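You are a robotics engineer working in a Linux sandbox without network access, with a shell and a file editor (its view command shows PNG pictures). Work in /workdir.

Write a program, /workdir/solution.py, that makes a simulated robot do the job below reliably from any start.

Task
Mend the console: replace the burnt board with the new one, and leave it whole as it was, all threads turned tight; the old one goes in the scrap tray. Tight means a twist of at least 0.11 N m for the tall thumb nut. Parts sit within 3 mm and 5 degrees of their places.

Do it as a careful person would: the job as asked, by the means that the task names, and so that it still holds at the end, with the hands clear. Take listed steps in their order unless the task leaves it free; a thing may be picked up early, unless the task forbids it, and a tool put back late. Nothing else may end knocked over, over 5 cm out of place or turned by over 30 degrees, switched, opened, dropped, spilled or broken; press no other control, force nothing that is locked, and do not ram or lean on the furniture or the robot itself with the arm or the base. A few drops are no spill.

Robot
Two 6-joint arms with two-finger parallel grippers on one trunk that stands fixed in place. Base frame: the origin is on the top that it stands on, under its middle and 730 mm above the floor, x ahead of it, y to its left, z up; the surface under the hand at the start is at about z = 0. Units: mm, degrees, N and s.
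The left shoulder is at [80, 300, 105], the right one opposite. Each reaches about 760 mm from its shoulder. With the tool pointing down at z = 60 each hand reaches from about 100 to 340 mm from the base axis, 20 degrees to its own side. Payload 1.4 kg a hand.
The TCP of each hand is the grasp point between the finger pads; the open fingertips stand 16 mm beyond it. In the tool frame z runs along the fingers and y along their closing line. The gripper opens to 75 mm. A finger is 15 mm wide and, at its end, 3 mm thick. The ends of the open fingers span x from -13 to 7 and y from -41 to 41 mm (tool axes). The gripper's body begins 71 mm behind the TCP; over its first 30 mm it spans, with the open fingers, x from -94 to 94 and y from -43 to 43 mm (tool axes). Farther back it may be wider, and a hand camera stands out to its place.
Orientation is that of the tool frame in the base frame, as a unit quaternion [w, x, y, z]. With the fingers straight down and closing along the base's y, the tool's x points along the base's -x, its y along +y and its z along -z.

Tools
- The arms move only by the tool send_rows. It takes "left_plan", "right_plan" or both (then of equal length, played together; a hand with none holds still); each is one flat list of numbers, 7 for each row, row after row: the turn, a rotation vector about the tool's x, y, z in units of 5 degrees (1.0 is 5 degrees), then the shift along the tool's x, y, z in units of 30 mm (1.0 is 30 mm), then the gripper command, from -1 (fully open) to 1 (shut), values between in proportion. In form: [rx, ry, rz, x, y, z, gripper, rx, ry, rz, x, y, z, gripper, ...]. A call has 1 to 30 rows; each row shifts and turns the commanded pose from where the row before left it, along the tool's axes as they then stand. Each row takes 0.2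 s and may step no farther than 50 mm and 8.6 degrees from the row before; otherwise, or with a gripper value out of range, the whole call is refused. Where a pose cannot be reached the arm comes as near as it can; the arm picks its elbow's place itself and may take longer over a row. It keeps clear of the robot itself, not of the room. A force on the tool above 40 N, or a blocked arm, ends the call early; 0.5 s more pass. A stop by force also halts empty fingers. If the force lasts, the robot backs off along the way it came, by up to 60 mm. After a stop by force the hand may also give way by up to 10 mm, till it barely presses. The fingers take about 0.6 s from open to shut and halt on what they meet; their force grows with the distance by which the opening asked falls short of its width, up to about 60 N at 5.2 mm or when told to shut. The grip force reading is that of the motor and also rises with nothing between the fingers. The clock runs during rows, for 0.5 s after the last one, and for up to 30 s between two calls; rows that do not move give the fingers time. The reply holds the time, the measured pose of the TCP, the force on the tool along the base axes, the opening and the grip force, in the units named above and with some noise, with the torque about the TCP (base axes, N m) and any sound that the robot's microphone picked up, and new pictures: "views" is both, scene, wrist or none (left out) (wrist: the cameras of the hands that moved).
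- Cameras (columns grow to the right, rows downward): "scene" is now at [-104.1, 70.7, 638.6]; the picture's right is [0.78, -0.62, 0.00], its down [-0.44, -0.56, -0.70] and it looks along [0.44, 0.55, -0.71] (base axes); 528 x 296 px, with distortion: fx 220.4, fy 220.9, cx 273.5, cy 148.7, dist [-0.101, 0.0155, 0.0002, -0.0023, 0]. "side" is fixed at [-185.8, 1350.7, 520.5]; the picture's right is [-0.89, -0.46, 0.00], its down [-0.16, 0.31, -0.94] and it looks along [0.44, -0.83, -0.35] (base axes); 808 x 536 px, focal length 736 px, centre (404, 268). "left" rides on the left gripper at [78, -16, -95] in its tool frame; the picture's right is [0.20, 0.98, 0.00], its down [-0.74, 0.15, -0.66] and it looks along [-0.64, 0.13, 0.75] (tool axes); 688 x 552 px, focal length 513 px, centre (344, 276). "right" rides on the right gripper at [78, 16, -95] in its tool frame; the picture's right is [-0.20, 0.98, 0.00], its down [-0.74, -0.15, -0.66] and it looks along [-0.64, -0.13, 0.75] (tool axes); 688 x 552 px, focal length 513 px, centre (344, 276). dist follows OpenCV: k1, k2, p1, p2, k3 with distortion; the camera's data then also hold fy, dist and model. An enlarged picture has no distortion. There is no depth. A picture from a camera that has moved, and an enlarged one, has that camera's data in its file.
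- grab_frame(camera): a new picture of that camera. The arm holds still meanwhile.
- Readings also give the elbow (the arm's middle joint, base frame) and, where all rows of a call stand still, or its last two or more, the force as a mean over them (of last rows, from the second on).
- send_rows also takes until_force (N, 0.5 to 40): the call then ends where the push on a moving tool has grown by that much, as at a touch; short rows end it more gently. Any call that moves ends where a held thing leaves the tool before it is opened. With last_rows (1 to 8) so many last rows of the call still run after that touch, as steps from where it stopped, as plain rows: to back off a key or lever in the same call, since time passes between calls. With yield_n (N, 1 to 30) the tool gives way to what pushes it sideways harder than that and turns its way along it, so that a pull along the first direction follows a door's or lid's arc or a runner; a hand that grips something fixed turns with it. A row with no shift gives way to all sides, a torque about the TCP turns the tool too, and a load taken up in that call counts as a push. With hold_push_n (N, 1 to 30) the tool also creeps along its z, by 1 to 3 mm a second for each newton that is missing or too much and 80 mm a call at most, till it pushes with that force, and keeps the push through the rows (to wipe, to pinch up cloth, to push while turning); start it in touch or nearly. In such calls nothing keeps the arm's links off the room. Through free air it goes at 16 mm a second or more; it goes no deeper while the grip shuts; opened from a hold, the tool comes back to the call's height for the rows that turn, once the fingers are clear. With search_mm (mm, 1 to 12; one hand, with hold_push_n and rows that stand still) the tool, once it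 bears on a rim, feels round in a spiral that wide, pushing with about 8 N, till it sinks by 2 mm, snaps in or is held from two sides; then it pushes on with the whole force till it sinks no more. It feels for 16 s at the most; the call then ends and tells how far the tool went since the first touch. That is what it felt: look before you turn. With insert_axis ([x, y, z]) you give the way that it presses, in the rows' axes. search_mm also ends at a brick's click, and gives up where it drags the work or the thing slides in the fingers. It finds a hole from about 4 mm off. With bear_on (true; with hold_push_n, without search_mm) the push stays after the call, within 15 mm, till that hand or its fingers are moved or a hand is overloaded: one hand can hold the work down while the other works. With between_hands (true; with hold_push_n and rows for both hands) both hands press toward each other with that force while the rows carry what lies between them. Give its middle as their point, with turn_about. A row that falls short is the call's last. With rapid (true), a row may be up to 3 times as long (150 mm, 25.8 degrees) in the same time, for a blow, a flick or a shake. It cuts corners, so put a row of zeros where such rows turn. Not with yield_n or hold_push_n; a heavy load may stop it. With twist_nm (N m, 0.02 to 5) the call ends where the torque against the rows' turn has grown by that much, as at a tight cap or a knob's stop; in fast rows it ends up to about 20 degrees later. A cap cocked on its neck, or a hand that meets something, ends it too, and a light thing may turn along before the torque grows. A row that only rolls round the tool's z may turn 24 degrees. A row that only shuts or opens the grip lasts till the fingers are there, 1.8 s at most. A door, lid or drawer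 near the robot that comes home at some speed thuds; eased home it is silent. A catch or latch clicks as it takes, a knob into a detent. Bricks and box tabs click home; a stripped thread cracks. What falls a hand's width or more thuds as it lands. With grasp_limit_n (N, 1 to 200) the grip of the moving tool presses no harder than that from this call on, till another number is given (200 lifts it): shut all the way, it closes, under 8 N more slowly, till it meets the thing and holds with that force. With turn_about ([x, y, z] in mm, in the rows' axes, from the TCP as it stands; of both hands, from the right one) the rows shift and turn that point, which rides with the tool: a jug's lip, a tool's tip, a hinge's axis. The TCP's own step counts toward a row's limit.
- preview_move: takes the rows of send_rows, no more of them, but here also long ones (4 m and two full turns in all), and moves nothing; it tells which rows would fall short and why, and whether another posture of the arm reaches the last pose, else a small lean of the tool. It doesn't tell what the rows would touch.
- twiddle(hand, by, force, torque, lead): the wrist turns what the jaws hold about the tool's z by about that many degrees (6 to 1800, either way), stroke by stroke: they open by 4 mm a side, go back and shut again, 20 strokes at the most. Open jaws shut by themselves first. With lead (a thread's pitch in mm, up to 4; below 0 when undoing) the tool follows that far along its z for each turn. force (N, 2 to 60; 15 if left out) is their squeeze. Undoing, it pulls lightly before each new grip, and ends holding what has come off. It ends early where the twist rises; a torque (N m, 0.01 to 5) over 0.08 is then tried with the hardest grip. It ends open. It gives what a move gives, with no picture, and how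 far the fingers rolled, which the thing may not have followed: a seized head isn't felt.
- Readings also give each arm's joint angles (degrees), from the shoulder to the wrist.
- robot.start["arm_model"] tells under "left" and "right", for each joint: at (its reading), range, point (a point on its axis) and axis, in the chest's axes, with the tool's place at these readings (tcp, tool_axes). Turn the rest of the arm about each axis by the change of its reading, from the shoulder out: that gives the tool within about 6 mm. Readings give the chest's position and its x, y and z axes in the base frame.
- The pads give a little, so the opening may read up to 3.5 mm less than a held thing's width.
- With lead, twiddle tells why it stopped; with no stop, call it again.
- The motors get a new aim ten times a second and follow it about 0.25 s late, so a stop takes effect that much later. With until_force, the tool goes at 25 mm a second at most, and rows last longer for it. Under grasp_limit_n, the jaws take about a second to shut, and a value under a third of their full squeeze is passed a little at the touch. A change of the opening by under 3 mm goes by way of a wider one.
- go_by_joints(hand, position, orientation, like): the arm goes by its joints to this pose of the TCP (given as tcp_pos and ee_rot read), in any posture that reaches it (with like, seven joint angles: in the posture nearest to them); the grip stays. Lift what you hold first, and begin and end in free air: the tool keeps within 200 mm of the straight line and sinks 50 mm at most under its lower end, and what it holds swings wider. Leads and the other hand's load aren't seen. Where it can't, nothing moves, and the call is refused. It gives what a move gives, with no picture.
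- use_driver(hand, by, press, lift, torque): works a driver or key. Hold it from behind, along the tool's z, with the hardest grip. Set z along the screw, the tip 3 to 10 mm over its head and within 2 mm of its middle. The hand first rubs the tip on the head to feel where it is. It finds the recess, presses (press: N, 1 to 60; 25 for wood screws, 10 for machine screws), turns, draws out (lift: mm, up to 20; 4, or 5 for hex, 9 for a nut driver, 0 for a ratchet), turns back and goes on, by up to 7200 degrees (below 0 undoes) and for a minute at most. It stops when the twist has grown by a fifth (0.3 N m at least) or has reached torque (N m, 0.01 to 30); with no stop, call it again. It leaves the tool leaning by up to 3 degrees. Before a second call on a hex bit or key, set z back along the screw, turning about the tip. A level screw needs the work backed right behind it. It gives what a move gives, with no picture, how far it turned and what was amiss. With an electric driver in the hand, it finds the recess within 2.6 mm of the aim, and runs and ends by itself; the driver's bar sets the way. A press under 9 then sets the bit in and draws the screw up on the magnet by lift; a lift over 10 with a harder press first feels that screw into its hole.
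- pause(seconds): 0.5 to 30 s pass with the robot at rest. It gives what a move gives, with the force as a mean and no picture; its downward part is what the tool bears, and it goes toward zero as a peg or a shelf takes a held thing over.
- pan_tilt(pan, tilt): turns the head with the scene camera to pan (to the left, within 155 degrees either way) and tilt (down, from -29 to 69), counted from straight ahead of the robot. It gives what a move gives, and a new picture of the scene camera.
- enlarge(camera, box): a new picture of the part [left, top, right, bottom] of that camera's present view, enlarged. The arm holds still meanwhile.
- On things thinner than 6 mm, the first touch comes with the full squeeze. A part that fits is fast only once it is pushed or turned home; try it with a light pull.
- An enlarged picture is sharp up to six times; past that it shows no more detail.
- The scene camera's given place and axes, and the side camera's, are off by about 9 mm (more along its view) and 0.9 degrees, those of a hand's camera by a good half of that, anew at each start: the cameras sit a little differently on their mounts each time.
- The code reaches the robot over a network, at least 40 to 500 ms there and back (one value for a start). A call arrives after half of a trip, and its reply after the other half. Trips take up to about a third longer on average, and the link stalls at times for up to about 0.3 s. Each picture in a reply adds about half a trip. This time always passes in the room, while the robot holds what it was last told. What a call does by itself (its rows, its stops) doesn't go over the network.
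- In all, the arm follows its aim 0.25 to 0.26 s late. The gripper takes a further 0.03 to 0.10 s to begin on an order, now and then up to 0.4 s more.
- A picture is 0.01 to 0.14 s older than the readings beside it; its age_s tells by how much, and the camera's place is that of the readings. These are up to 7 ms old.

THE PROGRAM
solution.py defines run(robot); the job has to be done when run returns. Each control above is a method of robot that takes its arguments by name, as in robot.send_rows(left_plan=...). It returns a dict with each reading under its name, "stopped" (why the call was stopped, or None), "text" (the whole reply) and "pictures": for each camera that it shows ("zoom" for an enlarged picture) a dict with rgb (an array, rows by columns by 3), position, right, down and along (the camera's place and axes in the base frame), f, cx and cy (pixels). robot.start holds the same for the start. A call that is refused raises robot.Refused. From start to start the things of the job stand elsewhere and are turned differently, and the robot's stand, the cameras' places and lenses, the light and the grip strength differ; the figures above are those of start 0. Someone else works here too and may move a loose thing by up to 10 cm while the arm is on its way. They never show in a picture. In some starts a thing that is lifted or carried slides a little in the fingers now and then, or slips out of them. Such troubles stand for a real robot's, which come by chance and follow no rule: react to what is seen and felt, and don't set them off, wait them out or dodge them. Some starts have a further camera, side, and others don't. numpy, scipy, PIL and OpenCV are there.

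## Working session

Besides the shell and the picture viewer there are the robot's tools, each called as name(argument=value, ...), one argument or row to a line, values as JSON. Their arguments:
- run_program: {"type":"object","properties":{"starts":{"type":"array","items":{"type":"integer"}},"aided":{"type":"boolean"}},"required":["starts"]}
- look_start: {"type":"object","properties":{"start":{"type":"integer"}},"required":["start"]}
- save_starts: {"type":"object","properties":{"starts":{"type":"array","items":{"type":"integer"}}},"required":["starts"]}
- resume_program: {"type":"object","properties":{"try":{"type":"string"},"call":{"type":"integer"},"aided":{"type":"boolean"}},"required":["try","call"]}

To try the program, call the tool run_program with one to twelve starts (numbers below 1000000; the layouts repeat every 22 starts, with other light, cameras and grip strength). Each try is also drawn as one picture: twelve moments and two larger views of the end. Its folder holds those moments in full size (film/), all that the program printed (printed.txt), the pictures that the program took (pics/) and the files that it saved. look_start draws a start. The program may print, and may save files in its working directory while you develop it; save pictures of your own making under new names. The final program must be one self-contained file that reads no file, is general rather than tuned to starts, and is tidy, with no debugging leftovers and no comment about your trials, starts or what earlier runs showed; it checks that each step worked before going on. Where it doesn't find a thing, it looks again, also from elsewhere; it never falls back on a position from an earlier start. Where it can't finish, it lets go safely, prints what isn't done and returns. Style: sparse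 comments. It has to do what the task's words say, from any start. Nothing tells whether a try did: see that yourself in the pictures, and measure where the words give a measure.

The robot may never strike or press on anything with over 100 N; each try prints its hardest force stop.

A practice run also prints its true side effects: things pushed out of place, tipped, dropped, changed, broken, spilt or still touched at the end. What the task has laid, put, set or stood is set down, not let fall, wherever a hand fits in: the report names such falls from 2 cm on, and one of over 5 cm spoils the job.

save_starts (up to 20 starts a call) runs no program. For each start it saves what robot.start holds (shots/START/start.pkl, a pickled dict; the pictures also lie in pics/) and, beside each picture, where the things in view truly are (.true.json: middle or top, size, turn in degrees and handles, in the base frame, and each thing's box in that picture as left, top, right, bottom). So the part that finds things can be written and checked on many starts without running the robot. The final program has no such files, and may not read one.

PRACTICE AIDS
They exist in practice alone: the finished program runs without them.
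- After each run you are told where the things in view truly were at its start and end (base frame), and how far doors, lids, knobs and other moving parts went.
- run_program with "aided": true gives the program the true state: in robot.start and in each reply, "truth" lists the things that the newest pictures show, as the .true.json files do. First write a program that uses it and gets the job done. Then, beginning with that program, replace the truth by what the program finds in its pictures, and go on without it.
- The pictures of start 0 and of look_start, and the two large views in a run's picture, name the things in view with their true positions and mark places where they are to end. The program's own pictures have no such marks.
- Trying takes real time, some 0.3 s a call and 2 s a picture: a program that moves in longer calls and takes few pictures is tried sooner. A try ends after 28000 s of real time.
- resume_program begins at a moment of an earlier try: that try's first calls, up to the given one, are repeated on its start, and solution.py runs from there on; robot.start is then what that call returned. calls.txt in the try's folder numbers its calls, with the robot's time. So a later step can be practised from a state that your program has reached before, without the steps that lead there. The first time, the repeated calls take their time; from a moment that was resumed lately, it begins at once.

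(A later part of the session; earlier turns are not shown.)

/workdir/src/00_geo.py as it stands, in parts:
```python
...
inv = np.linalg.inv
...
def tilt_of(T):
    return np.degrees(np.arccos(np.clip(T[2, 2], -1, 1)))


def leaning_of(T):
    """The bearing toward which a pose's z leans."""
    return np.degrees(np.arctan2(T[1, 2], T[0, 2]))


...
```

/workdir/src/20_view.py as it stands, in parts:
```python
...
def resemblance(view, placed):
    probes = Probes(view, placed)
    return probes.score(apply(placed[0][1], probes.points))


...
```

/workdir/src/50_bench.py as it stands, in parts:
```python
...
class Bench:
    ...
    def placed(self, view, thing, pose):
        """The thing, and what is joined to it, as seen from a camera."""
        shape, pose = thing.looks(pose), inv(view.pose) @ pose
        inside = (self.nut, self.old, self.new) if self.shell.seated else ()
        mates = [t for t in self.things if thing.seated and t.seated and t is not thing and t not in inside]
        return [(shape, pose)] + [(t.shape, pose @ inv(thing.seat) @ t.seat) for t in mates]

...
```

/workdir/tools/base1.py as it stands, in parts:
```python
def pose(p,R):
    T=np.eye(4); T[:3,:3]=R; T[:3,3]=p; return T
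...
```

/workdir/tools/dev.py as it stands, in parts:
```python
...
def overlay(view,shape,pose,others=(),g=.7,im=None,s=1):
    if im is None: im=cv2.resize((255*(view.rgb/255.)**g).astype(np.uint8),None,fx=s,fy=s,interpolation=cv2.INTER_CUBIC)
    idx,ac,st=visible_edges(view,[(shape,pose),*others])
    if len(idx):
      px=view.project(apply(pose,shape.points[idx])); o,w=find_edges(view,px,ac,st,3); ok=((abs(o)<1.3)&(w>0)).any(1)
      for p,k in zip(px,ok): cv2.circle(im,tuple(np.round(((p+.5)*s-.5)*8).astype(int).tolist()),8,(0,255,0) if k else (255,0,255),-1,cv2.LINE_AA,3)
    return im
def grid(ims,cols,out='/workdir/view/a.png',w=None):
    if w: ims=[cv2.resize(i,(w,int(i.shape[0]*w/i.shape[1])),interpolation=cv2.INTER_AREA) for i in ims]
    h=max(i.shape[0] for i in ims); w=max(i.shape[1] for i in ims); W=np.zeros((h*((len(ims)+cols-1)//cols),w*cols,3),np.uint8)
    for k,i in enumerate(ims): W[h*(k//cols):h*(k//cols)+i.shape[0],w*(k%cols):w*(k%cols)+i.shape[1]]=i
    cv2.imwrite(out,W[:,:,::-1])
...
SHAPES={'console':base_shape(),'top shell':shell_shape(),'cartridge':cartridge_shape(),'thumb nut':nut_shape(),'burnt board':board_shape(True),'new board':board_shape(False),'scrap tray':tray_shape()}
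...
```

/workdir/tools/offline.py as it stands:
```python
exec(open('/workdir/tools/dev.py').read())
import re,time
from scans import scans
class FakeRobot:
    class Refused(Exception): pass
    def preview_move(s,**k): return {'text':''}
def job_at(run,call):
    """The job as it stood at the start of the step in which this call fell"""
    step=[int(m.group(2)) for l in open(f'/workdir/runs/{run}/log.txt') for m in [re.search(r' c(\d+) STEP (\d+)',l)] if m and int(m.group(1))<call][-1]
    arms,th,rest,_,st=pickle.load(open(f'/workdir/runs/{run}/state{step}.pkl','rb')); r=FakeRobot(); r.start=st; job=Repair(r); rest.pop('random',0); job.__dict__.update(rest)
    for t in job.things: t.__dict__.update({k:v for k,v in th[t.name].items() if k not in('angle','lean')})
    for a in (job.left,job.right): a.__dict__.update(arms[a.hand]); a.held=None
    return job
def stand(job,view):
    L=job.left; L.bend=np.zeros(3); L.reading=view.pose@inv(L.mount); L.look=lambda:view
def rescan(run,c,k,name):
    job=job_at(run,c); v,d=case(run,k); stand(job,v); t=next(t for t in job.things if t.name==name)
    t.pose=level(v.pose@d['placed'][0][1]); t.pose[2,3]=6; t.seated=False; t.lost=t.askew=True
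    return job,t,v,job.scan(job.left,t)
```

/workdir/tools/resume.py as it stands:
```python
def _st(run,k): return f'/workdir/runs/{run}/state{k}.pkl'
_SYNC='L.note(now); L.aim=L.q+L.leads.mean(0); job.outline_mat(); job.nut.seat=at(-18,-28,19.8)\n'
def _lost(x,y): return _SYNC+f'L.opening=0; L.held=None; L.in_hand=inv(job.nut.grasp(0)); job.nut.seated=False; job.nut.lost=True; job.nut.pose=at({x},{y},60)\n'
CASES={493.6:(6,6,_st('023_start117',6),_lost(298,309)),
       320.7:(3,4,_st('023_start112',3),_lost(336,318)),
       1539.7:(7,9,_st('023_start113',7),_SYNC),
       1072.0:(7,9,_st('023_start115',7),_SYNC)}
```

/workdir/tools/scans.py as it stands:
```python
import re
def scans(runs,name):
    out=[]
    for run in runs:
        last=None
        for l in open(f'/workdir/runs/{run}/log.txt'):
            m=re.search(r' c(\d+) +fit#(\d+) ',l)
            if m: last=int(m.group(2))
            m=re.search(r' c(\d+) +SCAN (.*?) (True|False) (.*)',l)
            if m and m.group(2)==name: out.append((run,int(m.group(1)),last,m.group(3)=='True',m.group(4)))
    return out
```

```bash
cd /workdir; pr -m -t -w 130 /tmp/n.txt /tmp/b.txt | expand | sed 's/  */ /g'
```

```text
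133 291 77.0 [416. 416. 13.] tilt 79 dir 78 3s 134 245 - [346. 314. 32.] tilt 38 dir 122 1s
133 315 77.0 [417. 519. 12.] tilt 80 dir -58 2s 134 247 - [349. 312. 31.] tilt 36 dir 122 19s
133 340 0.0 [445. 553. 19.] tilt 0 dir -128 0s 134 249 - [346. 314. 29.] tilt 37 dir 121 3s
134 202 180.0 [399. 281. 28.] tilt 180 dir -82 3s 134 286 - [345. 315. 32.] tilt 38 dir 122 1s
135 198 180.0 [344. 280. 28.] tilt 180 dir 90 3s 134 288 - [348. 313. 31.] tilt 37 dir 123 18s
136 187 180.0 [323. 271. 25.] tilt 179 dir 174 2s 134 290 - [345. 315. 28.] tilt 37 dir 121 2s
137 187 0.0 [280. 316. 18.] tilt 0 dir 23 0s 135 238 - [314. 275. 34.] tilt 32 dir -147 17s
137 328 77.0 [283. 398. 8.] tilt 80 dir 68 3s 135 240 0.0 [314. 276. 36.] tilt 32 dir -147 15s
137 372 - [272. 317. 12.] tilt 79 dir 61 3s 136 225 - [238. 409. 30.] tilt 31 dir 96 16s
137 374 - [273. 321. 8.] tilt 79 dir 67 3s 136 227 - [241. 410. 28.] tilt 30 dir 98 15s
137 376 - [272. 315. 15.] tilt 80 dir 66 4s 136 229 0.0 [239. 410. 27.] tilt 30 dir 97 0s
137 385 - [270. 318. 15.] tilt 79 dir 67 3s 137 229 0.0 [274. 463. 37.] tilt 1 dir -91 13s
137 387 - [271. 315. 18.] tilt 79 dir 61 2s 138 248 - [253. 270. 37.] tilt 14 dir 173 15s
137 389 - [273. 316. 11.] tilt 79 dir 64 3s 138 250 0.0 [253. 269. 40.] tilt 15 dir 169 16s
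138 183 180.0 [197. 104. 20.] tilt 180 dir -43 4s 140 222 - [253. 331. 39.] tilt 55 dir 101 15s
138 356 180.0 [237. -29. 42.] tilt 180 dir -108 3s 140 224 - NONE 14s
138 378 180.0 [ 266. -104. 23.] tilt 180 dir -51 3s 140 226 - [255. 333. 36.] tilt 54 dir 100 4s
138 434 180.0 [ 296. -104. 25.] tilt 180 dir -57 2s 140 265 - NONE 1s
138 457 180.0 [ 298. -102. 25.] tilt 180 dir -56 3s 140 267 - NONE 16s
138 478 180.0 [ 267. -104. 26.] tilt 180 dir -77 4s 140 269 - [255. 333. 37.] tilt 53 dir 101 14s
138 504 180.0 [ 266. -107. 24.] tilt 180 dir -53 4s 141 353 0.0 [352. 390. 42.] tilt 6 dir -17 1s
138 545 77.0 [415. 430. 10.] tilt 81 dir 101 2s 142 239 - [290. 390. 27.] tilt 29 dir 18 0s
139 190 - NONE 3s 142 241 - [290. 389. 26.] tilt 29 dir 19 1s
139 192 - [293. 306. 17.] tilt 81 dir 100 2s 142 243 - [290. 392. 28.] tilt 29 dir 18 1s
139 194 - [291. 304. 30.] tilt 80 dir 97 2s 142 281 - [290. 393. 27.] tilt 29 dir 19 0s
139 211 - [294. 304. 18.] tilt 80 dir 97 3s 142 283 0.0 [292. 390. 27.] tilt 29 dir 20 0s
139 213 - [293. 304. 17.] tilt 82 dir 99 2s 143 236 0.0 [320. 409. 36.] tilt 12 dir -93 2s
139 215 - [293. 297. 11.] tilt 80 dir -34 3s 143 242 0.0 [318. 407. 35.] tilt 11 dir -95 1s
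139 232 - [294. 304. 17.] tilt 81 dir 99 3s 144 224 - [330. 379. 35.] tilt 139 dir -2 13s
139 234 - [294. 304. 18.] tilt 81 dir 97 2s 144 226 - NONE 13s
140 184 0.0 [396. 299. 21.] tilt 0 dir -10 0s 144 228 - NONE 14s
141 184 - [314. 327. 9.] tilt 82 dir 180 4s 144 264 - NONE 13s
141 186 - [312. 328. 12.] tilt 82 dir -177 3s 144 266 - NONE 14s
141 188 - [312. 323. 13.] tilt 80 dir -180 3s 144 268 - NONE 12s
141 196 - [313. 327. 10.] tilt 80 dir -177 3s 145 228 0.0 [344. 406. 27.] tilt 23 dir 127 1s
141 198 - [310. 329. 13.] tilt 81 dir -175 2s 
141 200 - [312. 324. 10.] tilt 80 dir 178 3s 
141 208 - NONE 4s 
141 210 - [310. 331. 9.] tilt 81 dir -175 3s 
142 191 180.0 [299. 285. 26.] tilt 180 dir 85 2s 
143 192 0.0 [293. 287. 18.] tilt 0 dir 177 1s 
143 321 0.0 [272. 276. 20.] tilt 0 dir 110 0s 
144 188 180.0 [329. 268. 25.] tilt 180 dir 79 2s 
145 186 - NONE 3s 
145 188 77.0 [338. 314. 16.] tilt 80 dir 166 3s 
145 327 - [298. 322. 10.] tilt 81 dir -83 2s 
145 329 - [299. 326. 12.] tilt 81 dir -86 2s 
145 331 77.0 [297. 321. 11.] tilt 80 dir -87 2s 
145 360 - [299. 321. 11.] tilt 79 dir -86 2s 
145 362 77.0 [300. 324. 10.] tilt 80 dir -85 2s 
145 386 - [298. 321. 11.] tilt 80 dir -82 2s 
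```

```bash
cd /workdir; cat > /tmp/t6.py <<'E'
exec(open('/workdir/tools/offline.py').read())
_l=locate
def locate(view,placed,*a,**k):
    p,s=_l(view,placed,*a,**k)
    if p is not None: W=view.pose@p; print('   ',round(tilt_of(view.pose@placed[0][1])),f'{s:.2f}',W[:3,3].round(),round(tilt_of(W)),round(leaning_of(W)),[round(resemblance(view,[(SHAPES[n],p)]),2) for n in('burnt board','new board')])
    return p,s
ims=[]
for run,c,k,ok,txt in scans(['026_start140','026_start144'],'burnt board'):
    if (run[-3:],c) in(('140',265),('144',228),('144',264)):
        print(run,c); job,t,v,r=rescan(run,c,k,'burnt board'); print(r); ims.append(overlay(v,t.shape,inv(v.pose)@t.pose))
grid(ims,3,w=560)
E
export OMP_NUM_THREADS=1; python3 /tmp/t6.py
```

```text
026_start140 265
False
026_start144 228
    150 0.88 [326. 382.  40.] 140 -6 [np.float64(0.65), np.float64(0.77)]
    150 0.52 [330. 380.  35.] 136 -47 [np.float64(0.64), np.float64(0.7)]
    150 0.88 [326. 382.  41.] 140 -6 [np.float64(0.69), np.float64(0.77)]
    150 0.50 [329. 381.  37.] 134 -50 [np.float64(0.71), np.float64(0.73)]
False
026_start144 264
    85 0.58 [343. 382.  44.] 82 -2 [np.float64(0.59), np.float64(0.7)]
    150 0.98 [324. 382.  41.] 140 -2 [np.float64(0.69), np.float64(0.79)]
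    150 0.55 [327. 382.  39.] 160 74 [np.float64(0.7), np.float64(0.75)]
    150 0.60 [329. 383.  34.] 158 41 [np.float64(0.72), np.float64(0.8)]
    150 0.98 [324. 382.  41.] 140 -2 [np.float64(0.74), np.float64(0.79)]
    150 0.98 [324. 382.  41.] 140 -3 [np.float64(0.74), np.float64(0.79)]
    150 0.62 [328. 383.  34.] 153 36 [np.float64(0.66), np.float64(0.79)]
    180 0.59 [328. 383.  36.] 166 35 [np.float64(0.76), np.float64(0.81)]
False
```

View /workdir/view/a.png

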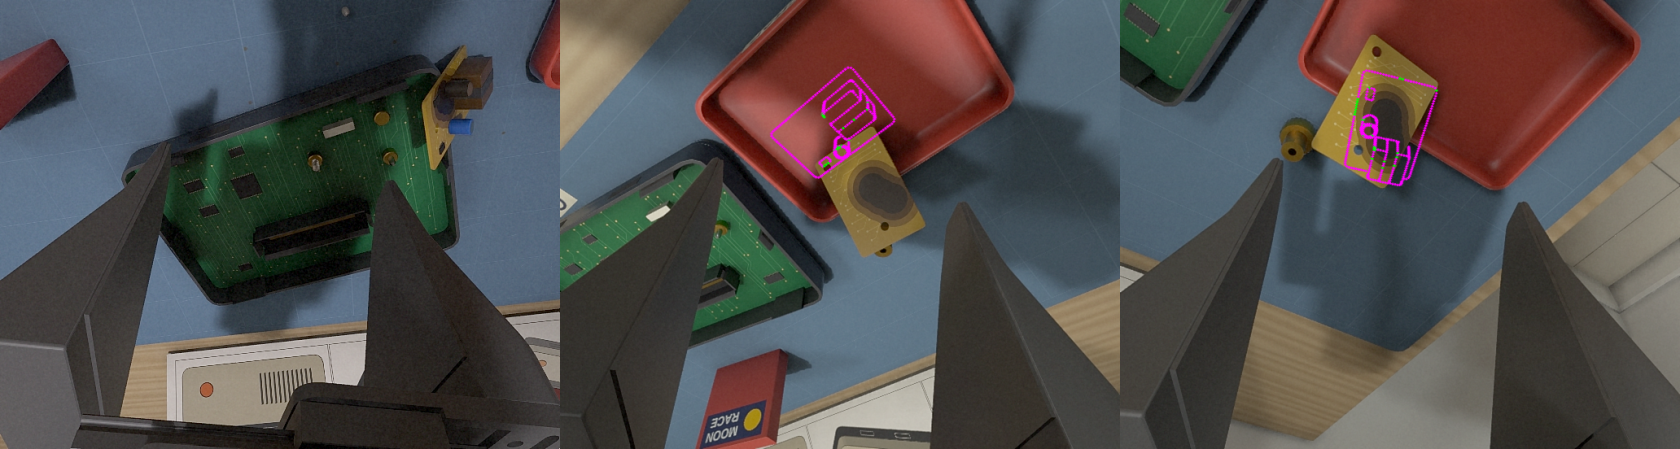

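```bash
cd /workdir; ls; wc -l src/*; cat tools/build.sh; ls runs | tail -5
```

```text
__pycache__
pics
runs
shots
solution.py
src
start0
tools
view
   69 src/00_geo.py
  113 src/10_solids.py
  288 src/20_view.py
   74 src/30_models.py
  268 src/40_arm.py
  365 src/50_bench.py
  259 src/55_hands.py
  272 src/60_job.py
 1708 total
#!/bin/bash
# build.sh final | dev [first last]   (resumed runs pick their state from tools/resume.py by time)
cd /workdir; cat src/*.py > solution.py
if [ "$1" != final ]; then cat tools/hooks.py tools/resume.py >> solution.py; echo "FIRST,LAST,STATE,PATCH=${2:-0},${3:-99},'',''" >> solution.py; fi
python3 -m py_compile solution.py
026_start141
026_start142
026_start143
026_start144
026_start145
```

```bash
cd /workdir; cat src/00_geo.py src/10_solids.py src/20_view.py
```

```text
from collections import namedtuple
from contextlib import suppress
from functools import lru_cache
from itertools import islice

import cv2
import numpy as np
from scipy.linalg import eigvalsh
from scipy.ndimage import distance_transform_edt
from scipy.spatial import ConvexHull
from scipy.spatial.transform import Rotation

inv = np.linalg.inv
norm = np.linalg.norm
DOWN = np.diag([-1.0, 1.0, -1.0, 1.0])


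def twist(v):
    """Transform from a shift (mm) and a rotation vector (degrees)."""
    T = np.eye(4)
    T[:3, :3] = Rotation.from_rotvec(np.radians(v[3:])).as_matrix()
    T[:3, 3] = v[:3]
    return T


def untwist(T):
    return np.r_[T[:3, 3], np.degrees(Rotation.from_matrix(T[:3, :3]).as_rotvec())]


def at(x=0.0, y=0.0, z=0.0, yaw=0.0):
    return twist(np.array([x, y, z, 0, 0, yaw], float))


def tipped(angle, toward=0.0):
    return at(yaw=toward) @ twist(np.array([0, 0, 0, 0, angle, 0], float)) @ at(yaw=-toward)


def apply(T, points):
    return np.asarray(points, float) @ T[:3, :3].T + T[:3, 3]


def gap_between(A, B):
    """Shift and turn, in base axes, that lead from pose A to pose B."""
    return np.r_[B[:3, 3] - A[:3, 3], untwist(B @ inv(A))[3:]]


def yaw_of(T):
    return np.degrees(np.arctan2(T[1, 0], T[0, 0]))


def tilt_of(T):
    return np.degrees(np.arccos(np.clip(T[2, 2], -1, 1)))


def leaning_of(T):
    """The bearing toward which a pose's z leans."""
    return np.degrees(np.arctan2(T[1, 2], T[0, 2]))


def wrap(angle):
    return (angle + 180) % 360 - 180


def level(T):
    return at(*T[:3, 3], yaw_of(T))


def lattice(*ranges):
    return np.stack(np.meshgrid(*ranges, indexing='ij'), -1).reshape(-1, len(ranges))


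# Shapes and colours

# Red, green, blue; the least and the most light that it is seen in; the white that its sheen may add
COLOURS = {
    'mat': (72, 95, 117, 0.2, 1.25, 0), 'wood': (195, 160, 115, 0.25, 1.25, 0), 'green': (42, 110, 60, 0.1, 1.25, 40),
    'red': (165, 48, 41, 0.15, 1.25, 35), 'cream': (225, 210, 185, 0.25, 1.25, 0), 'orange': (235, 122, 69, 0.4, 1.25, 0),
    'yellow': (243, 200, 36, 0.12, 1.1, 45), 'amber': (170, 128, 34, 0.12, 2.4, 42), 'dark': (58, 56, 55, 0.1, 1.25, 0),
    'blue': (35, 45, 105, 0.3, 1.25, 0), 'navy': (40, 42, 66, 0.4, 1.25, 0), 'grey': (110, 104, 98, 0.55, 1.25, 0),
    'brown': (70, 48, 28, 0.25, 1.25, 0), 'ochre': (190, 125, 55, 0.25, 1.25, 0),
}
NAMES = list(COLOURS)
TO_FEATURES = np.array([[0.15, 0.15, 0.15], [0.707, 0, -0.707], [-0.408, 0.816, -0.408]], np.float32)
FEATURE_STEPS = np.arange(0.8, 2.55, 0.05), np.arange(-1.2, 2.4, 0.03), np.arange(-1.1, 1.2, 0.03)


def features(rgb):
    """A damped log brightness and two log colour ratios."""
    return np.log(np.asarray(rgb, np.float32) + 6) @ TO_FEATURES.T


def likeness_table():
    """How like each colour each point of a grid over the features is."""
    grid, costs = np.float32(lattice(*FEATURE_STEPS)), []
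    for *rgb, least, most, sheen in COLOURS.values():
        light, white = lattice(np.geomspace(least, most, 9), np.unique(np.linspace(-0.6, 1, 7) * sheen)).T[..., None]
        shades = features(np.minimum(light * (rgb + white), 255))
        costs.append(((shades ** 2).sum(1)[:, None] - 2 * shades @ grid.T).min(0) + (grid ** 2).sum(1))
    return np.exp((0.75 * np.min(costs, 0) - costs) / 0.025)


PALETTE = features([c[:3] for c in COLOURS.values()])
LIKENESS = likeness_table()


class Solid:
    """A convex body between two rings of corners; edged: whether its edges show in a picture."""

    def __init__(self, low, high, colour, edged=True):
        corners = np.r_[low, high]
        self.planes = np.unique(ConvexHull(corners).equations.round(6), axis=0)
        self.middle = corners.mean(0)
        self.radius = norm(corners - self.middle, axis=1).max()
        self.colour, self.corners, self.edged = NAMES.index(colour), corners, edged
        self.edges = [*zip(high, np.roll(high, 1, 0))]
        if norm(high[0] - low[0]) > 0.5:
            self.edges += [*zip(low, high), *zip(low, np.roll(low, 1, 0))]


def ring(x0, x1, y0, y1, z, r=0.0):
    if not r:
        return np.array([[x1, y1, z], [x0, y1, z], [x0, y0, z], [x1, y0, z]], float)
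    centres = ring(x0 + r, x1 - r, y0 + r, y1 - r, z)
    angles = np.radians(np.arange(4)[:, None] * 90 + np.linspace(0, 90, 5 if r > 4 else 3))
    return (centres[:, None] + r * np.stack([np.cos(angles), np.sin(angles), 0 * angles], 2)).reshape(-1, 3)


def circle(x, y, r, z):
    angles = np.radians(np.arange(0, 360, 15 if r > 3 else 30))
    r *= 1.006 if r > 3 else 1.023
    return np.c_[x + r * np.cos(angles), y + r * np.sin(angles), 0 * angles + z]


def box(x0, x1, y0, y1, z0, z1, colour, r=0.0, edged=True):
    return Solid(ring(x0, x1, y0, y1, z0, r), ring(x0, x1, y0, y1, z1, r), colour, edged)


def disc(x, y, r, z0, z1, colour, edged=True):
    return Solid(circle(x, y, r, z0), circle(x, y, r, z1), colour, edged)


class Shape:
    """Solids, the first of which gives the main colour, with points along their edges; period: the turn after which it looks alike."""

    def __init__(self, solids, spacing=2.0, period=360):
        self.solids, self.period = solids, period
        self.corners = np.concatenate([s.corners for s in solids])
        self.middle = (self.corners.min(0) + self.corners.max(0)) / 2
        samples = []
        for index, solid in enumerate(solids):
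            for a, b in solid.edges:
                length = norm(b - a)
                if length > 0.05:
                    n = max(1, round(length / spacing))
                    along = (np.arange(n)[:, None] + 0.5) / n
                    samples.append(np.c_[a + along * (b - a), np.tile([*(b - a) / length, index, solid.edged], (n, 1))])
        samples = np.concatenate(samples)
        self.wire, samples = samples[:, :3], samples[samples[:, 7] > 0]
        self.points, self.tangents, self.owners = samples[:, :3], samples[:, 3:6], samples[:, 6].astype(int)


def cast(rays, placed):
    """First hits of unit rays from the camera on (shape, pose in the camera) pairs."""
    n = len(rays)
    depth, normal = np.full(n, 1e6), np.zeros((n, 3))
    colour, item, owner = np.full((3, n), -1)
    for number, (shape, pose) in enumerate(placed):
        eye, ways = inv(pose)[:3, 3], rays @ pose[:3, :3]
        for index, solid in enumerate(shape.solids):
            offset = solid.middle - eye
            near = np.flatnonzero((ways @ offset) ** 2 > offset @ offset - solid.radius ** 2)
            if not len(near):
                continue
            slope = ways[near] @ solid.planes[:, :3].T + 1e-12
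            reach = -(solid.planes[:, :3] @ eye + solid.planes[:, 3]) / slope
            entries = np.where(slope < 0, reach, -1e9)
            entry = entries.max(1)
            hit = (entry < np.where(slope > 0, reach, 1e9).min(1)) & (entry > 0) & (entry < depth[near])
            near = near[hit]
            depth[near], colour[near], item[near], owner[near] = entry[hit], solid.colour, number, index
            normal[near] = solid.planes[entries[hit].argmax(1), :3] @ pose[:3, :3].T
    return depth, normal, colour, item, owner


# Seeing

def camera_pose(picture):
    T = np.eye(4)
    T[:3, :3] = Rotation.from_matrix(np.c_[picture['right'], picture['down'], picture['along']]).as_matrix()
    T[:3, 3] = picture['position']
    return T


class View:
    """One picture, white-balanced on the mat, with the camera's pose in the base frame."""

    def __init__(self, picture, pose=None):
        self.rgb, self.f = picture['rgb'], picture['f']
        self.centre = np.array([picture['cx'], picture['cy']]) - 0.5
        self.size = np.array(self.rgb.shape[1::-1])
        self.pose = camera_pose(picture) if pose is None else pose
        self.features = cv2.GaussianBlur(features(self.rgb), (0, 0), 0.9)
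        self.light = cv2.GaussianBlur(np.float32(self.rgb / 255) ** 2.2, (0, 0), 0.7)
        self.hidden = np.zeros(self.rgb.shape[:2], bool)
        self.likeness = self.classify()
        self.ground = np.argmax([self.blurred(name, 25) for name in NAMES[:4]], 0).ravel()

    def classify(self):
        flat = self.features.reshape(-1, 3)
        mat = flat[(flat[:, 0] > 1.75) & (flat[:, 1] < -0.1) & (abs(flat[:, 2] - 0.03) < 0.12)]
        tint = np.median(mat, 0) - PALETTE[0] if len(mat) > 0.02 * len(flat) else np.array([0, 0.05, 0])
        index = [np.rint((f - steps[0]) / (steps[1] - steps[0])).astype(int) for f, steps in zip((flat - tint * [0, 1, 1]).T, FEATURE_STEPS)]
        return LIKENESS[:, np.ravel_multi_index(index, [len(steps) for steps in FEATURE_STEPS], mode='clip')]

    def blurred(self, name, width):
        return cv2.blur(self.likeness[NAMES.index(name)].reshape(self.hidden.shape), (width, width))

    def hide(self, shape, pose, margin=4):
        cover = np.zeros(self.hidden.shape, np.uint8)
        for solid in shape.solids:
            outline = np.clip(self.project(apply(pose, solid.corners)), -9000, 9000).astype(np.int32)
            cv2.fillConvexPoly(cover, cv2.convexHull(outline), 1)
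        self.hidden = self.hidden | (cv2.dilate(cover, np.ones((2 * margin + 1,) * 2)) > 0)

    def project(self, points):
        return points[..., :2] / np.maximum(points[..., 2:], 1) * self.f + self.centre

    def rays(self, pixels):
        rays = np.c_[(pixels - self.centre) / self.f, np.ones(len(pixels))]
        return rays / norm(rays, axis=1)[:, None]

    def on_level(self, pixels, z):
        ways = self.rays(pixels) @ self.pose[:3, :3].T
        return self.pose[:3, 3] + ways * (z - self.pose[2, 3]) / np.minimum(ways[:, 2:], -0.01)

    def place(self, pixels):
        """Flat pixel numbers, and whether the picture shows the room there."""
        x, y = pixels[..., 0] + 0.5, pixels[..., 1] + 0.5
        inside = (x > 2) & (x < self.size[0] - 2) & (y > 2) & (y < self.size[1] - 2)
        number = (y.astype(int) * self.size[0] + x.astype(int)) * inside
        return number, inside & ~self.hidden.ravel()[number]

    def shows(self, pixels):
        return self.place(pixels)[1]


class Probes:
    """Points on and around the first placed shape, in its frame, with the colours expected there."""

    def __init__(self, view, placed, most=40):
        shape, pose = placed[0]
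        pixels = np.clip(view.project(apply(pose, shape.corners)), -60, view.size + 60)
        low, high = pixels.min(0), pixels.max(0)
        cell = max(np.sqrt(np.prod(high - low)) / 26, 0.7)
        xs, ys = (np.arange(a - 3.3 * cell, b + 3.3 * cell, cell) for a, b in zip(low, high))
        rays = view.rays(lattice(xs, ys))
        depth, _, colour, item, _ = cast(rays, placed)
        away, (i, j) = distance_transform_edt((item != 0).reshape(len(xs), -1), return_indices=True)
        depth = np.where(item < 0, depth[(i * len(ys) + j).ravel()], depth)
        index, weights = [], []
        for kind in np.unique(colour):
            group = np.flatnonzero((colour == kind) & (away.ravel() < 3.1))
            if len(group):
                index.append(group[np.linspace(0, len(group) - 1, min(most, len(group))).astype(int)])
                weights.append(np.full(len(index[-1]), len(group) ** 0.6 / len(index[-1])))
        index, weights = np.concatenate(index), np.concatenate(weights)
        self.view, self.weights = view, weights / weights.sum()
        self.points = apply(inv(pose), rays[index] * np.minimum(depth[index], 3000)[:, None])
        self.around = colour[index] < 0
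        self.colours = np.where(self.around, shape.solids[0].colour, colour[index])

    def score(self, points):
        """From 0 to 1 for each set of the points, given in the camera; unseen ones count as 0.4."""
        number, shown = self.view.place(self.view.project(points))
        like = self.view.likeness[self.colours, number]
        return np.where(shown, np.where(self.around, 1 - like, like), 0.4) @ self.weights


def resemblance(view, placed):
    probes = Probes(view, placed)
    return probes.score(apply(placed[0][1], probes.points))


def along_with(placed, pose):
    change = pose @ inv(placed[0][1])
    return [(shape, change @ old) for shape, old in placed]


def sweep(view, placed, reach, count=4):
    """The best few poses within reach (mm) of the given one, at its height and tilt."""
    shape, pose = placed[0]
    flat = inv(view.pose) @ at(*apply(view.pose @ pose, shape.middle))
    size = np.ptp(shape.corners[:, :2], axis=0).mean()
    step = size / 11
    shifts = lattice(*[np.arange(-(reach // step), reach // step + 1) * step] * 2, [0.0])
    middles = view.project(apply(flat, shifts))
    number, shown = view.place(middles)
    width = int(size * view.f / flat[2, 3]) + 1
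    likely = view.blurred(NAMES[shape.solids[0].colour], width).ravel()[number] > 0.12
    shifts = shifts[np.where(shown, likely, ((middles > -width / 2) & (middles < view.size + width / 2)).all(1))]
    if not len(shifts):
        return []
    yaws = 15 * (np.arange(np.ceil(shape.period / 15)) - shape.period // 30)
    moves = (shifts @ flat[:3, :3].T)[:, None].astype(np.float32)
    scores = []
    for yaw in yaws:
        turned = flat @ at(yaw=yaw) @ inv(flat) @ pose
        probes = Probes(view, along_with(placed, turned), 16)
        scores.append(probes.score(apply(turned, probes.points).astype(np.float32) + moves))
    scores, found = np.array(scores), []
    for _ in range(count):
        i, j = np.unravel_index(scores.argmax(), scores.shape)
        if scores[i, j] > 0.42:
            found.append(flat @ at(*shifts[j], yaws[i]) @ inv(flat) @ pose)
        scores[np.ix_(abs(wrap(yaws - yaws[i])) < 50, norm(shifts - shifts[j], axis=1) < 0.4 * size)] = 0
    return found


def fit_colours(view, placed, spread):
    """Improves the first shape's pose by sampling; spread says how far it may be off, along its own axes."""
    random, start = np.random.default_rng(0), placed[0][1]
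    mean, variance = np.zeros(6), np.eye(6)
    for _ in range(2):
        probes = Probes(view, along_with(placed, start @ twist(mean * spread)))
        for _ in range(5):
            trials = random.multivariate_normal(mean, variance, 300)
            moves = trials * spread
            points = probes.points @ Rotation.from_rotvec(-np.radians(moves[:, 3:])).as_matrix() + moves[:, None, :3]
            scores = probes.score(apply(start, points))
            best = np.argsort(0.004 * (trials ** 2).sum(1) - scores)[:30]
            mean, variance = trials[best].mean(0), 1.3 * np.cov(trials[best].T) + 0.1 * variance
    return start @ twist(mean * spread), scores[best].mean()


def visible_edges(view, placed):
    """The first shape's edge points that the view should show, each with the colour step across it."""
    shape, pose = placed[0]
    points = apply(pose, shape.points)
    pixels = view.project(points)
    ahead = view.project(points + 0.1 * shape.tangents @ pose[:3, :3].T) - pixels
    keep = np.flatnonzero(view.shows(pixels) & (norm(ahead, axis=1) > 1e-4))
    across = (ahead[keep] / norm(ahead[keep], axis=1)[:, None])[:, ::-1] * [1, -1]
    sides = np.r_[pixels[keep] + 1.5 * across, pixels[keep] - 1.5 * across]
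    depth, normal, colour, item, owner = (a.reshape(2, len(keep), *a.shape[1:]) for a in cast(view.rays(sides), placed))
    colour = np.where(item < 0, view.ground[view.place(pixels[keep])[0]], colour)
    beyond = depth - norm(points[keep], axis=1)
    own = ((item == 0) & (owner == shape.owners[keep]) & (abs(beyond) < 3)).any(0) & (beyond > -3).all(0)
    up = np.where(item < 0, 1, normal @ view.pose[2, :3])
    shaded = PALETTE[colour] + np.log(0.5 + 0.5 * np.clip(up, 0, 1))[..., None] * [0.45, 0, 0]
    crease = (colour[0] == colour[1]) & ((normal[0] * normal[1]).sum(1) < 0.5) & (colour[0] != NAMES.index('dark'))
    good = own & ((colour[0] != colour[1]) | crease)
    step = np.where(crease[:, None], 0, shaded[0] - shaded[1])
    return keep[good], across[good], step[good]


def sample(image, pixels):
    x, y = pixels.reshape(len(pixels), -1, 2).astype(np.float32).transpose(2, 0, 1)
    return cv2.remap(image, x, y, cv2.INTER_LINEAR, borderMode=cv2.BORDER_REPLICATE).reshape(*pixels.shape[:-1], 3)


def find_edges(view, pixels, across, step, reach):
    """The three strongest fitting edges along each normal: offsets (px) and strengths."""
    offsets = np.arange(-reach - 2, reach + 3)
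    line = pixels[:, None] + offsets[:, None] * across[:, None]
    profile = sample(view.features, line)
    slope = profile[:, 2:] - profile[:, :-2]
    size = norm(step, axis=1)[:, None]
    coloured = np.einsum('nsc,nc->ns', slope, step) / np.maximum(size, 0.3) ** 2
    score = np.where(size > 0, coloured, abs(slope[..., 0]) / 0.4)
    left, mid, right = score[:, :-2], score[:, 1:-1], score[:, 2:]
    peaks = np.where((mid > left) & (mid >= right) & (mid > 0.07) & view.shows(line[:, 2:-2]), mid, 0)
    best = np.argsort(-peaks, 1)[:, :3]
    found, window = offsets[2:-2][best], np.arange(-3, 4)
    for _ in range(2):  # blur moves an edge unless it is measured in linear light
        light = sample(view.light, pixels[:, None, None] + (found[..., None] + window)[..., None] * across[:, None, None])
        rise = np.einsum('nksc,nkc->nks', np.diff(light, axis=2), light[:, :, -2] - light[:, :, 1]).clip(0) ** 2
        found = found + rise @ (window[1:] - 0.5) / (rise.sum(2) + 1e-20)
    return found, np.minimum(np.take_along_axis(peaks, best, 1), 0.35) / 0.35


def pixel_jacobian(view, pose, points):
    """Pixels per mm and degree of a small motion in the points' own frame."""
    x, y, z = apply(pose, points).T
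    lens = np.array([[z ** 0, 0 * z, -x / z], [0 * z, z ** 0, -y / z]]).transpose(2, 0, 1)
    shift = view.f / z[:, None, None] * lens @ pose[:3, :3]
    return np.concatenate([shift, np.radians(np.cross(points[:, None], shift))], 2)


def fit_edges(view, placed, spread, expected=None, reaches=(12, 6, 3)):
    """Sharpens the first shape's pose; gives it with the share of its edges that were met, in the worst direction."""
    shape, pose = placed[0]
    expected = pose if expected is None else expected
    stiffness = np.diag(1 / np.square(spread, dtype=float))
    for reach in reaches:
        index, across, step = visible_edges(view, along_with(placed, pose))
        if len(index) < 12:
            return pose, 0.0
        points = shape.points[index]
        origin = view.project(apply(pose, points))
        offsets, strengths = find_edges(view, origin, across, step, reach)
        for scale in np.geomspace(0.6 * reach, max(0.8, 0.2 * reach), 6):
            misses = offsets - ((view.project(apply(pose, points)) - origin) * across).sum(1)[:, None]
            weights = strengths / (1 + (misses / scale) ** 2) ** 2
            pick = np.arange(len(index)), weights.argmax(1)
            miss, weight = misses[pick], weights[pick] * 0.3 / scale
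            J = np.einsum('nk,nkj->nj', across, pixel_jacobian(view, pose, points))
            pull = J.T * weight @ miss - stiffness @ untwist(inv(expected) @ pose)
            pose = pose @ twist(np.linalg.solve(J.T * weight @ J + stiffness, pull))
    met = (abs(miss) < 1.3) & (strengths[pick] > 0)
    flat = J[:, :2] / (norm(J[:, :3], axis=1)[:, None] + 1e-6)
    shares = eigvalsh(flat[met].T @ flat[met], flat.T @ flat + np.eye(2))
    return pose, shares.min()


def locate(view, placed, spread, reach=0, least=0.5, tries=None):
    """The first shape's pose near the given one, or within reach of it and turned any way; None if it isn't there."""
    guess = placed[0][1]

    def starts():
        yield guess, guess
        rough = fit_colours(view, placed, spread)[0]
        yield rough, guess
        for far in sweep(view, placed, reach) if reach else []:
            yield fit_colours(view, along_with(placed, far), spread)[0], far
        for way in np.radians(np.arange(0, 720, 45)):
            yield rough @ at(*spread[:2] * [np.cos(way), np.sin(way)] * (1 + way // 6.28)), guess

    best, best_share = None, least
    for count, (start, expected) in enumerate(islice(starts(), tries)):
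        pose, share = fit_edges(view, along_with(placed, start), spread, expected)
        if share > best_share:
            if resemblance(view, along_with(placed, pose)) > 0.45:
                best, best_share = pose, share
        if count and best_share > 0.75:
            break
    return best, best_share


def locate_colours(view, placed, spread, reach):
    """Poses that suit the first shape's colours, near the given one or within reach of it, with their scores; the best first."""
    starts = [placed[0][1], *(sweep(view, placed, reach, 5) if reach else [])]
    return sorted((fit_colours(view, along_with(placed, start), spread) for start in starts), key=lambda found: -found[1])


def locate_tray(view, guess):
    """The pose whose outline takes in most red and least else, even if little of it shows."""
    span = np.arange(-220, 221, 5.0)
    cells = lattice(span, span, [0.0])
    number, shown = view.place(view.project(apply(inv(view.pose), cells + guess[:3, 3] + [0, 0, 11])))
    red = (shown * (2 * view.blurred('red', 5).ravel()[number] - 1)).reshape(len(span), -1)
    best, best_score = None, 70
    for turn in range(-90, 90, 6):
        outline = np.float64((abs(apply(at(yaw=-yaw_of(guess) - turn), cells)[:, :2]) < [66, 51]).all(1))
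        scores = cv2.filter2D(red, -1, outline.reshape(red.shape), borderType=cv2.BORDER_CONSTANT).ravel()
        scores -= 0.15 * norm(cells, axis=1) + 0.15 * abs(turn)
        if scores.max() > best_score:
            best, best_score = inv(view.pose) @ at(*cells[scores.argmax()]) @ guess @ at(yaw=turn), scores.max()
    return best


def locate_fingers(view, fingers, nominal):
    """The tool's pose in its own camera, from a picture of the open fingers."""
    index, across, step = visible_edges(view, [(fingers, nominal)])
    light = cv2.GaussianBlur(view.features[..., 0], (0, 0), 2.5)
    slope = np.dstack([cv2.Sobel(light, -1, 1, 0), cv2.Sobel(light, -1, 0, 1)]) / 8
    shifts = lattice(np.arange(-12, 12.1, 0.8), np.arange(-12, 12.1, 0.8), np.arange(-21, 21.1, 1.5))
    pixels = view.project(apply(nominal, fingers.points[index]) + shifts[:, None])
    x, y = np.clip(pixels, 0, view.size - 1).round().astype(int).T
    scores = np.clip((slope[y, x] * (across * np.sign(step[:, :1]))[:, None]).sum(2), -0.005, 0.015).mean(0)
    return fit_edges(view, [(fingers, at(*shifts[scores.argmax()]) @ nominal)], [5, 5, 5, 0.35, 0.35, 0.35], reaches=(10, 6, 3, 2))
```

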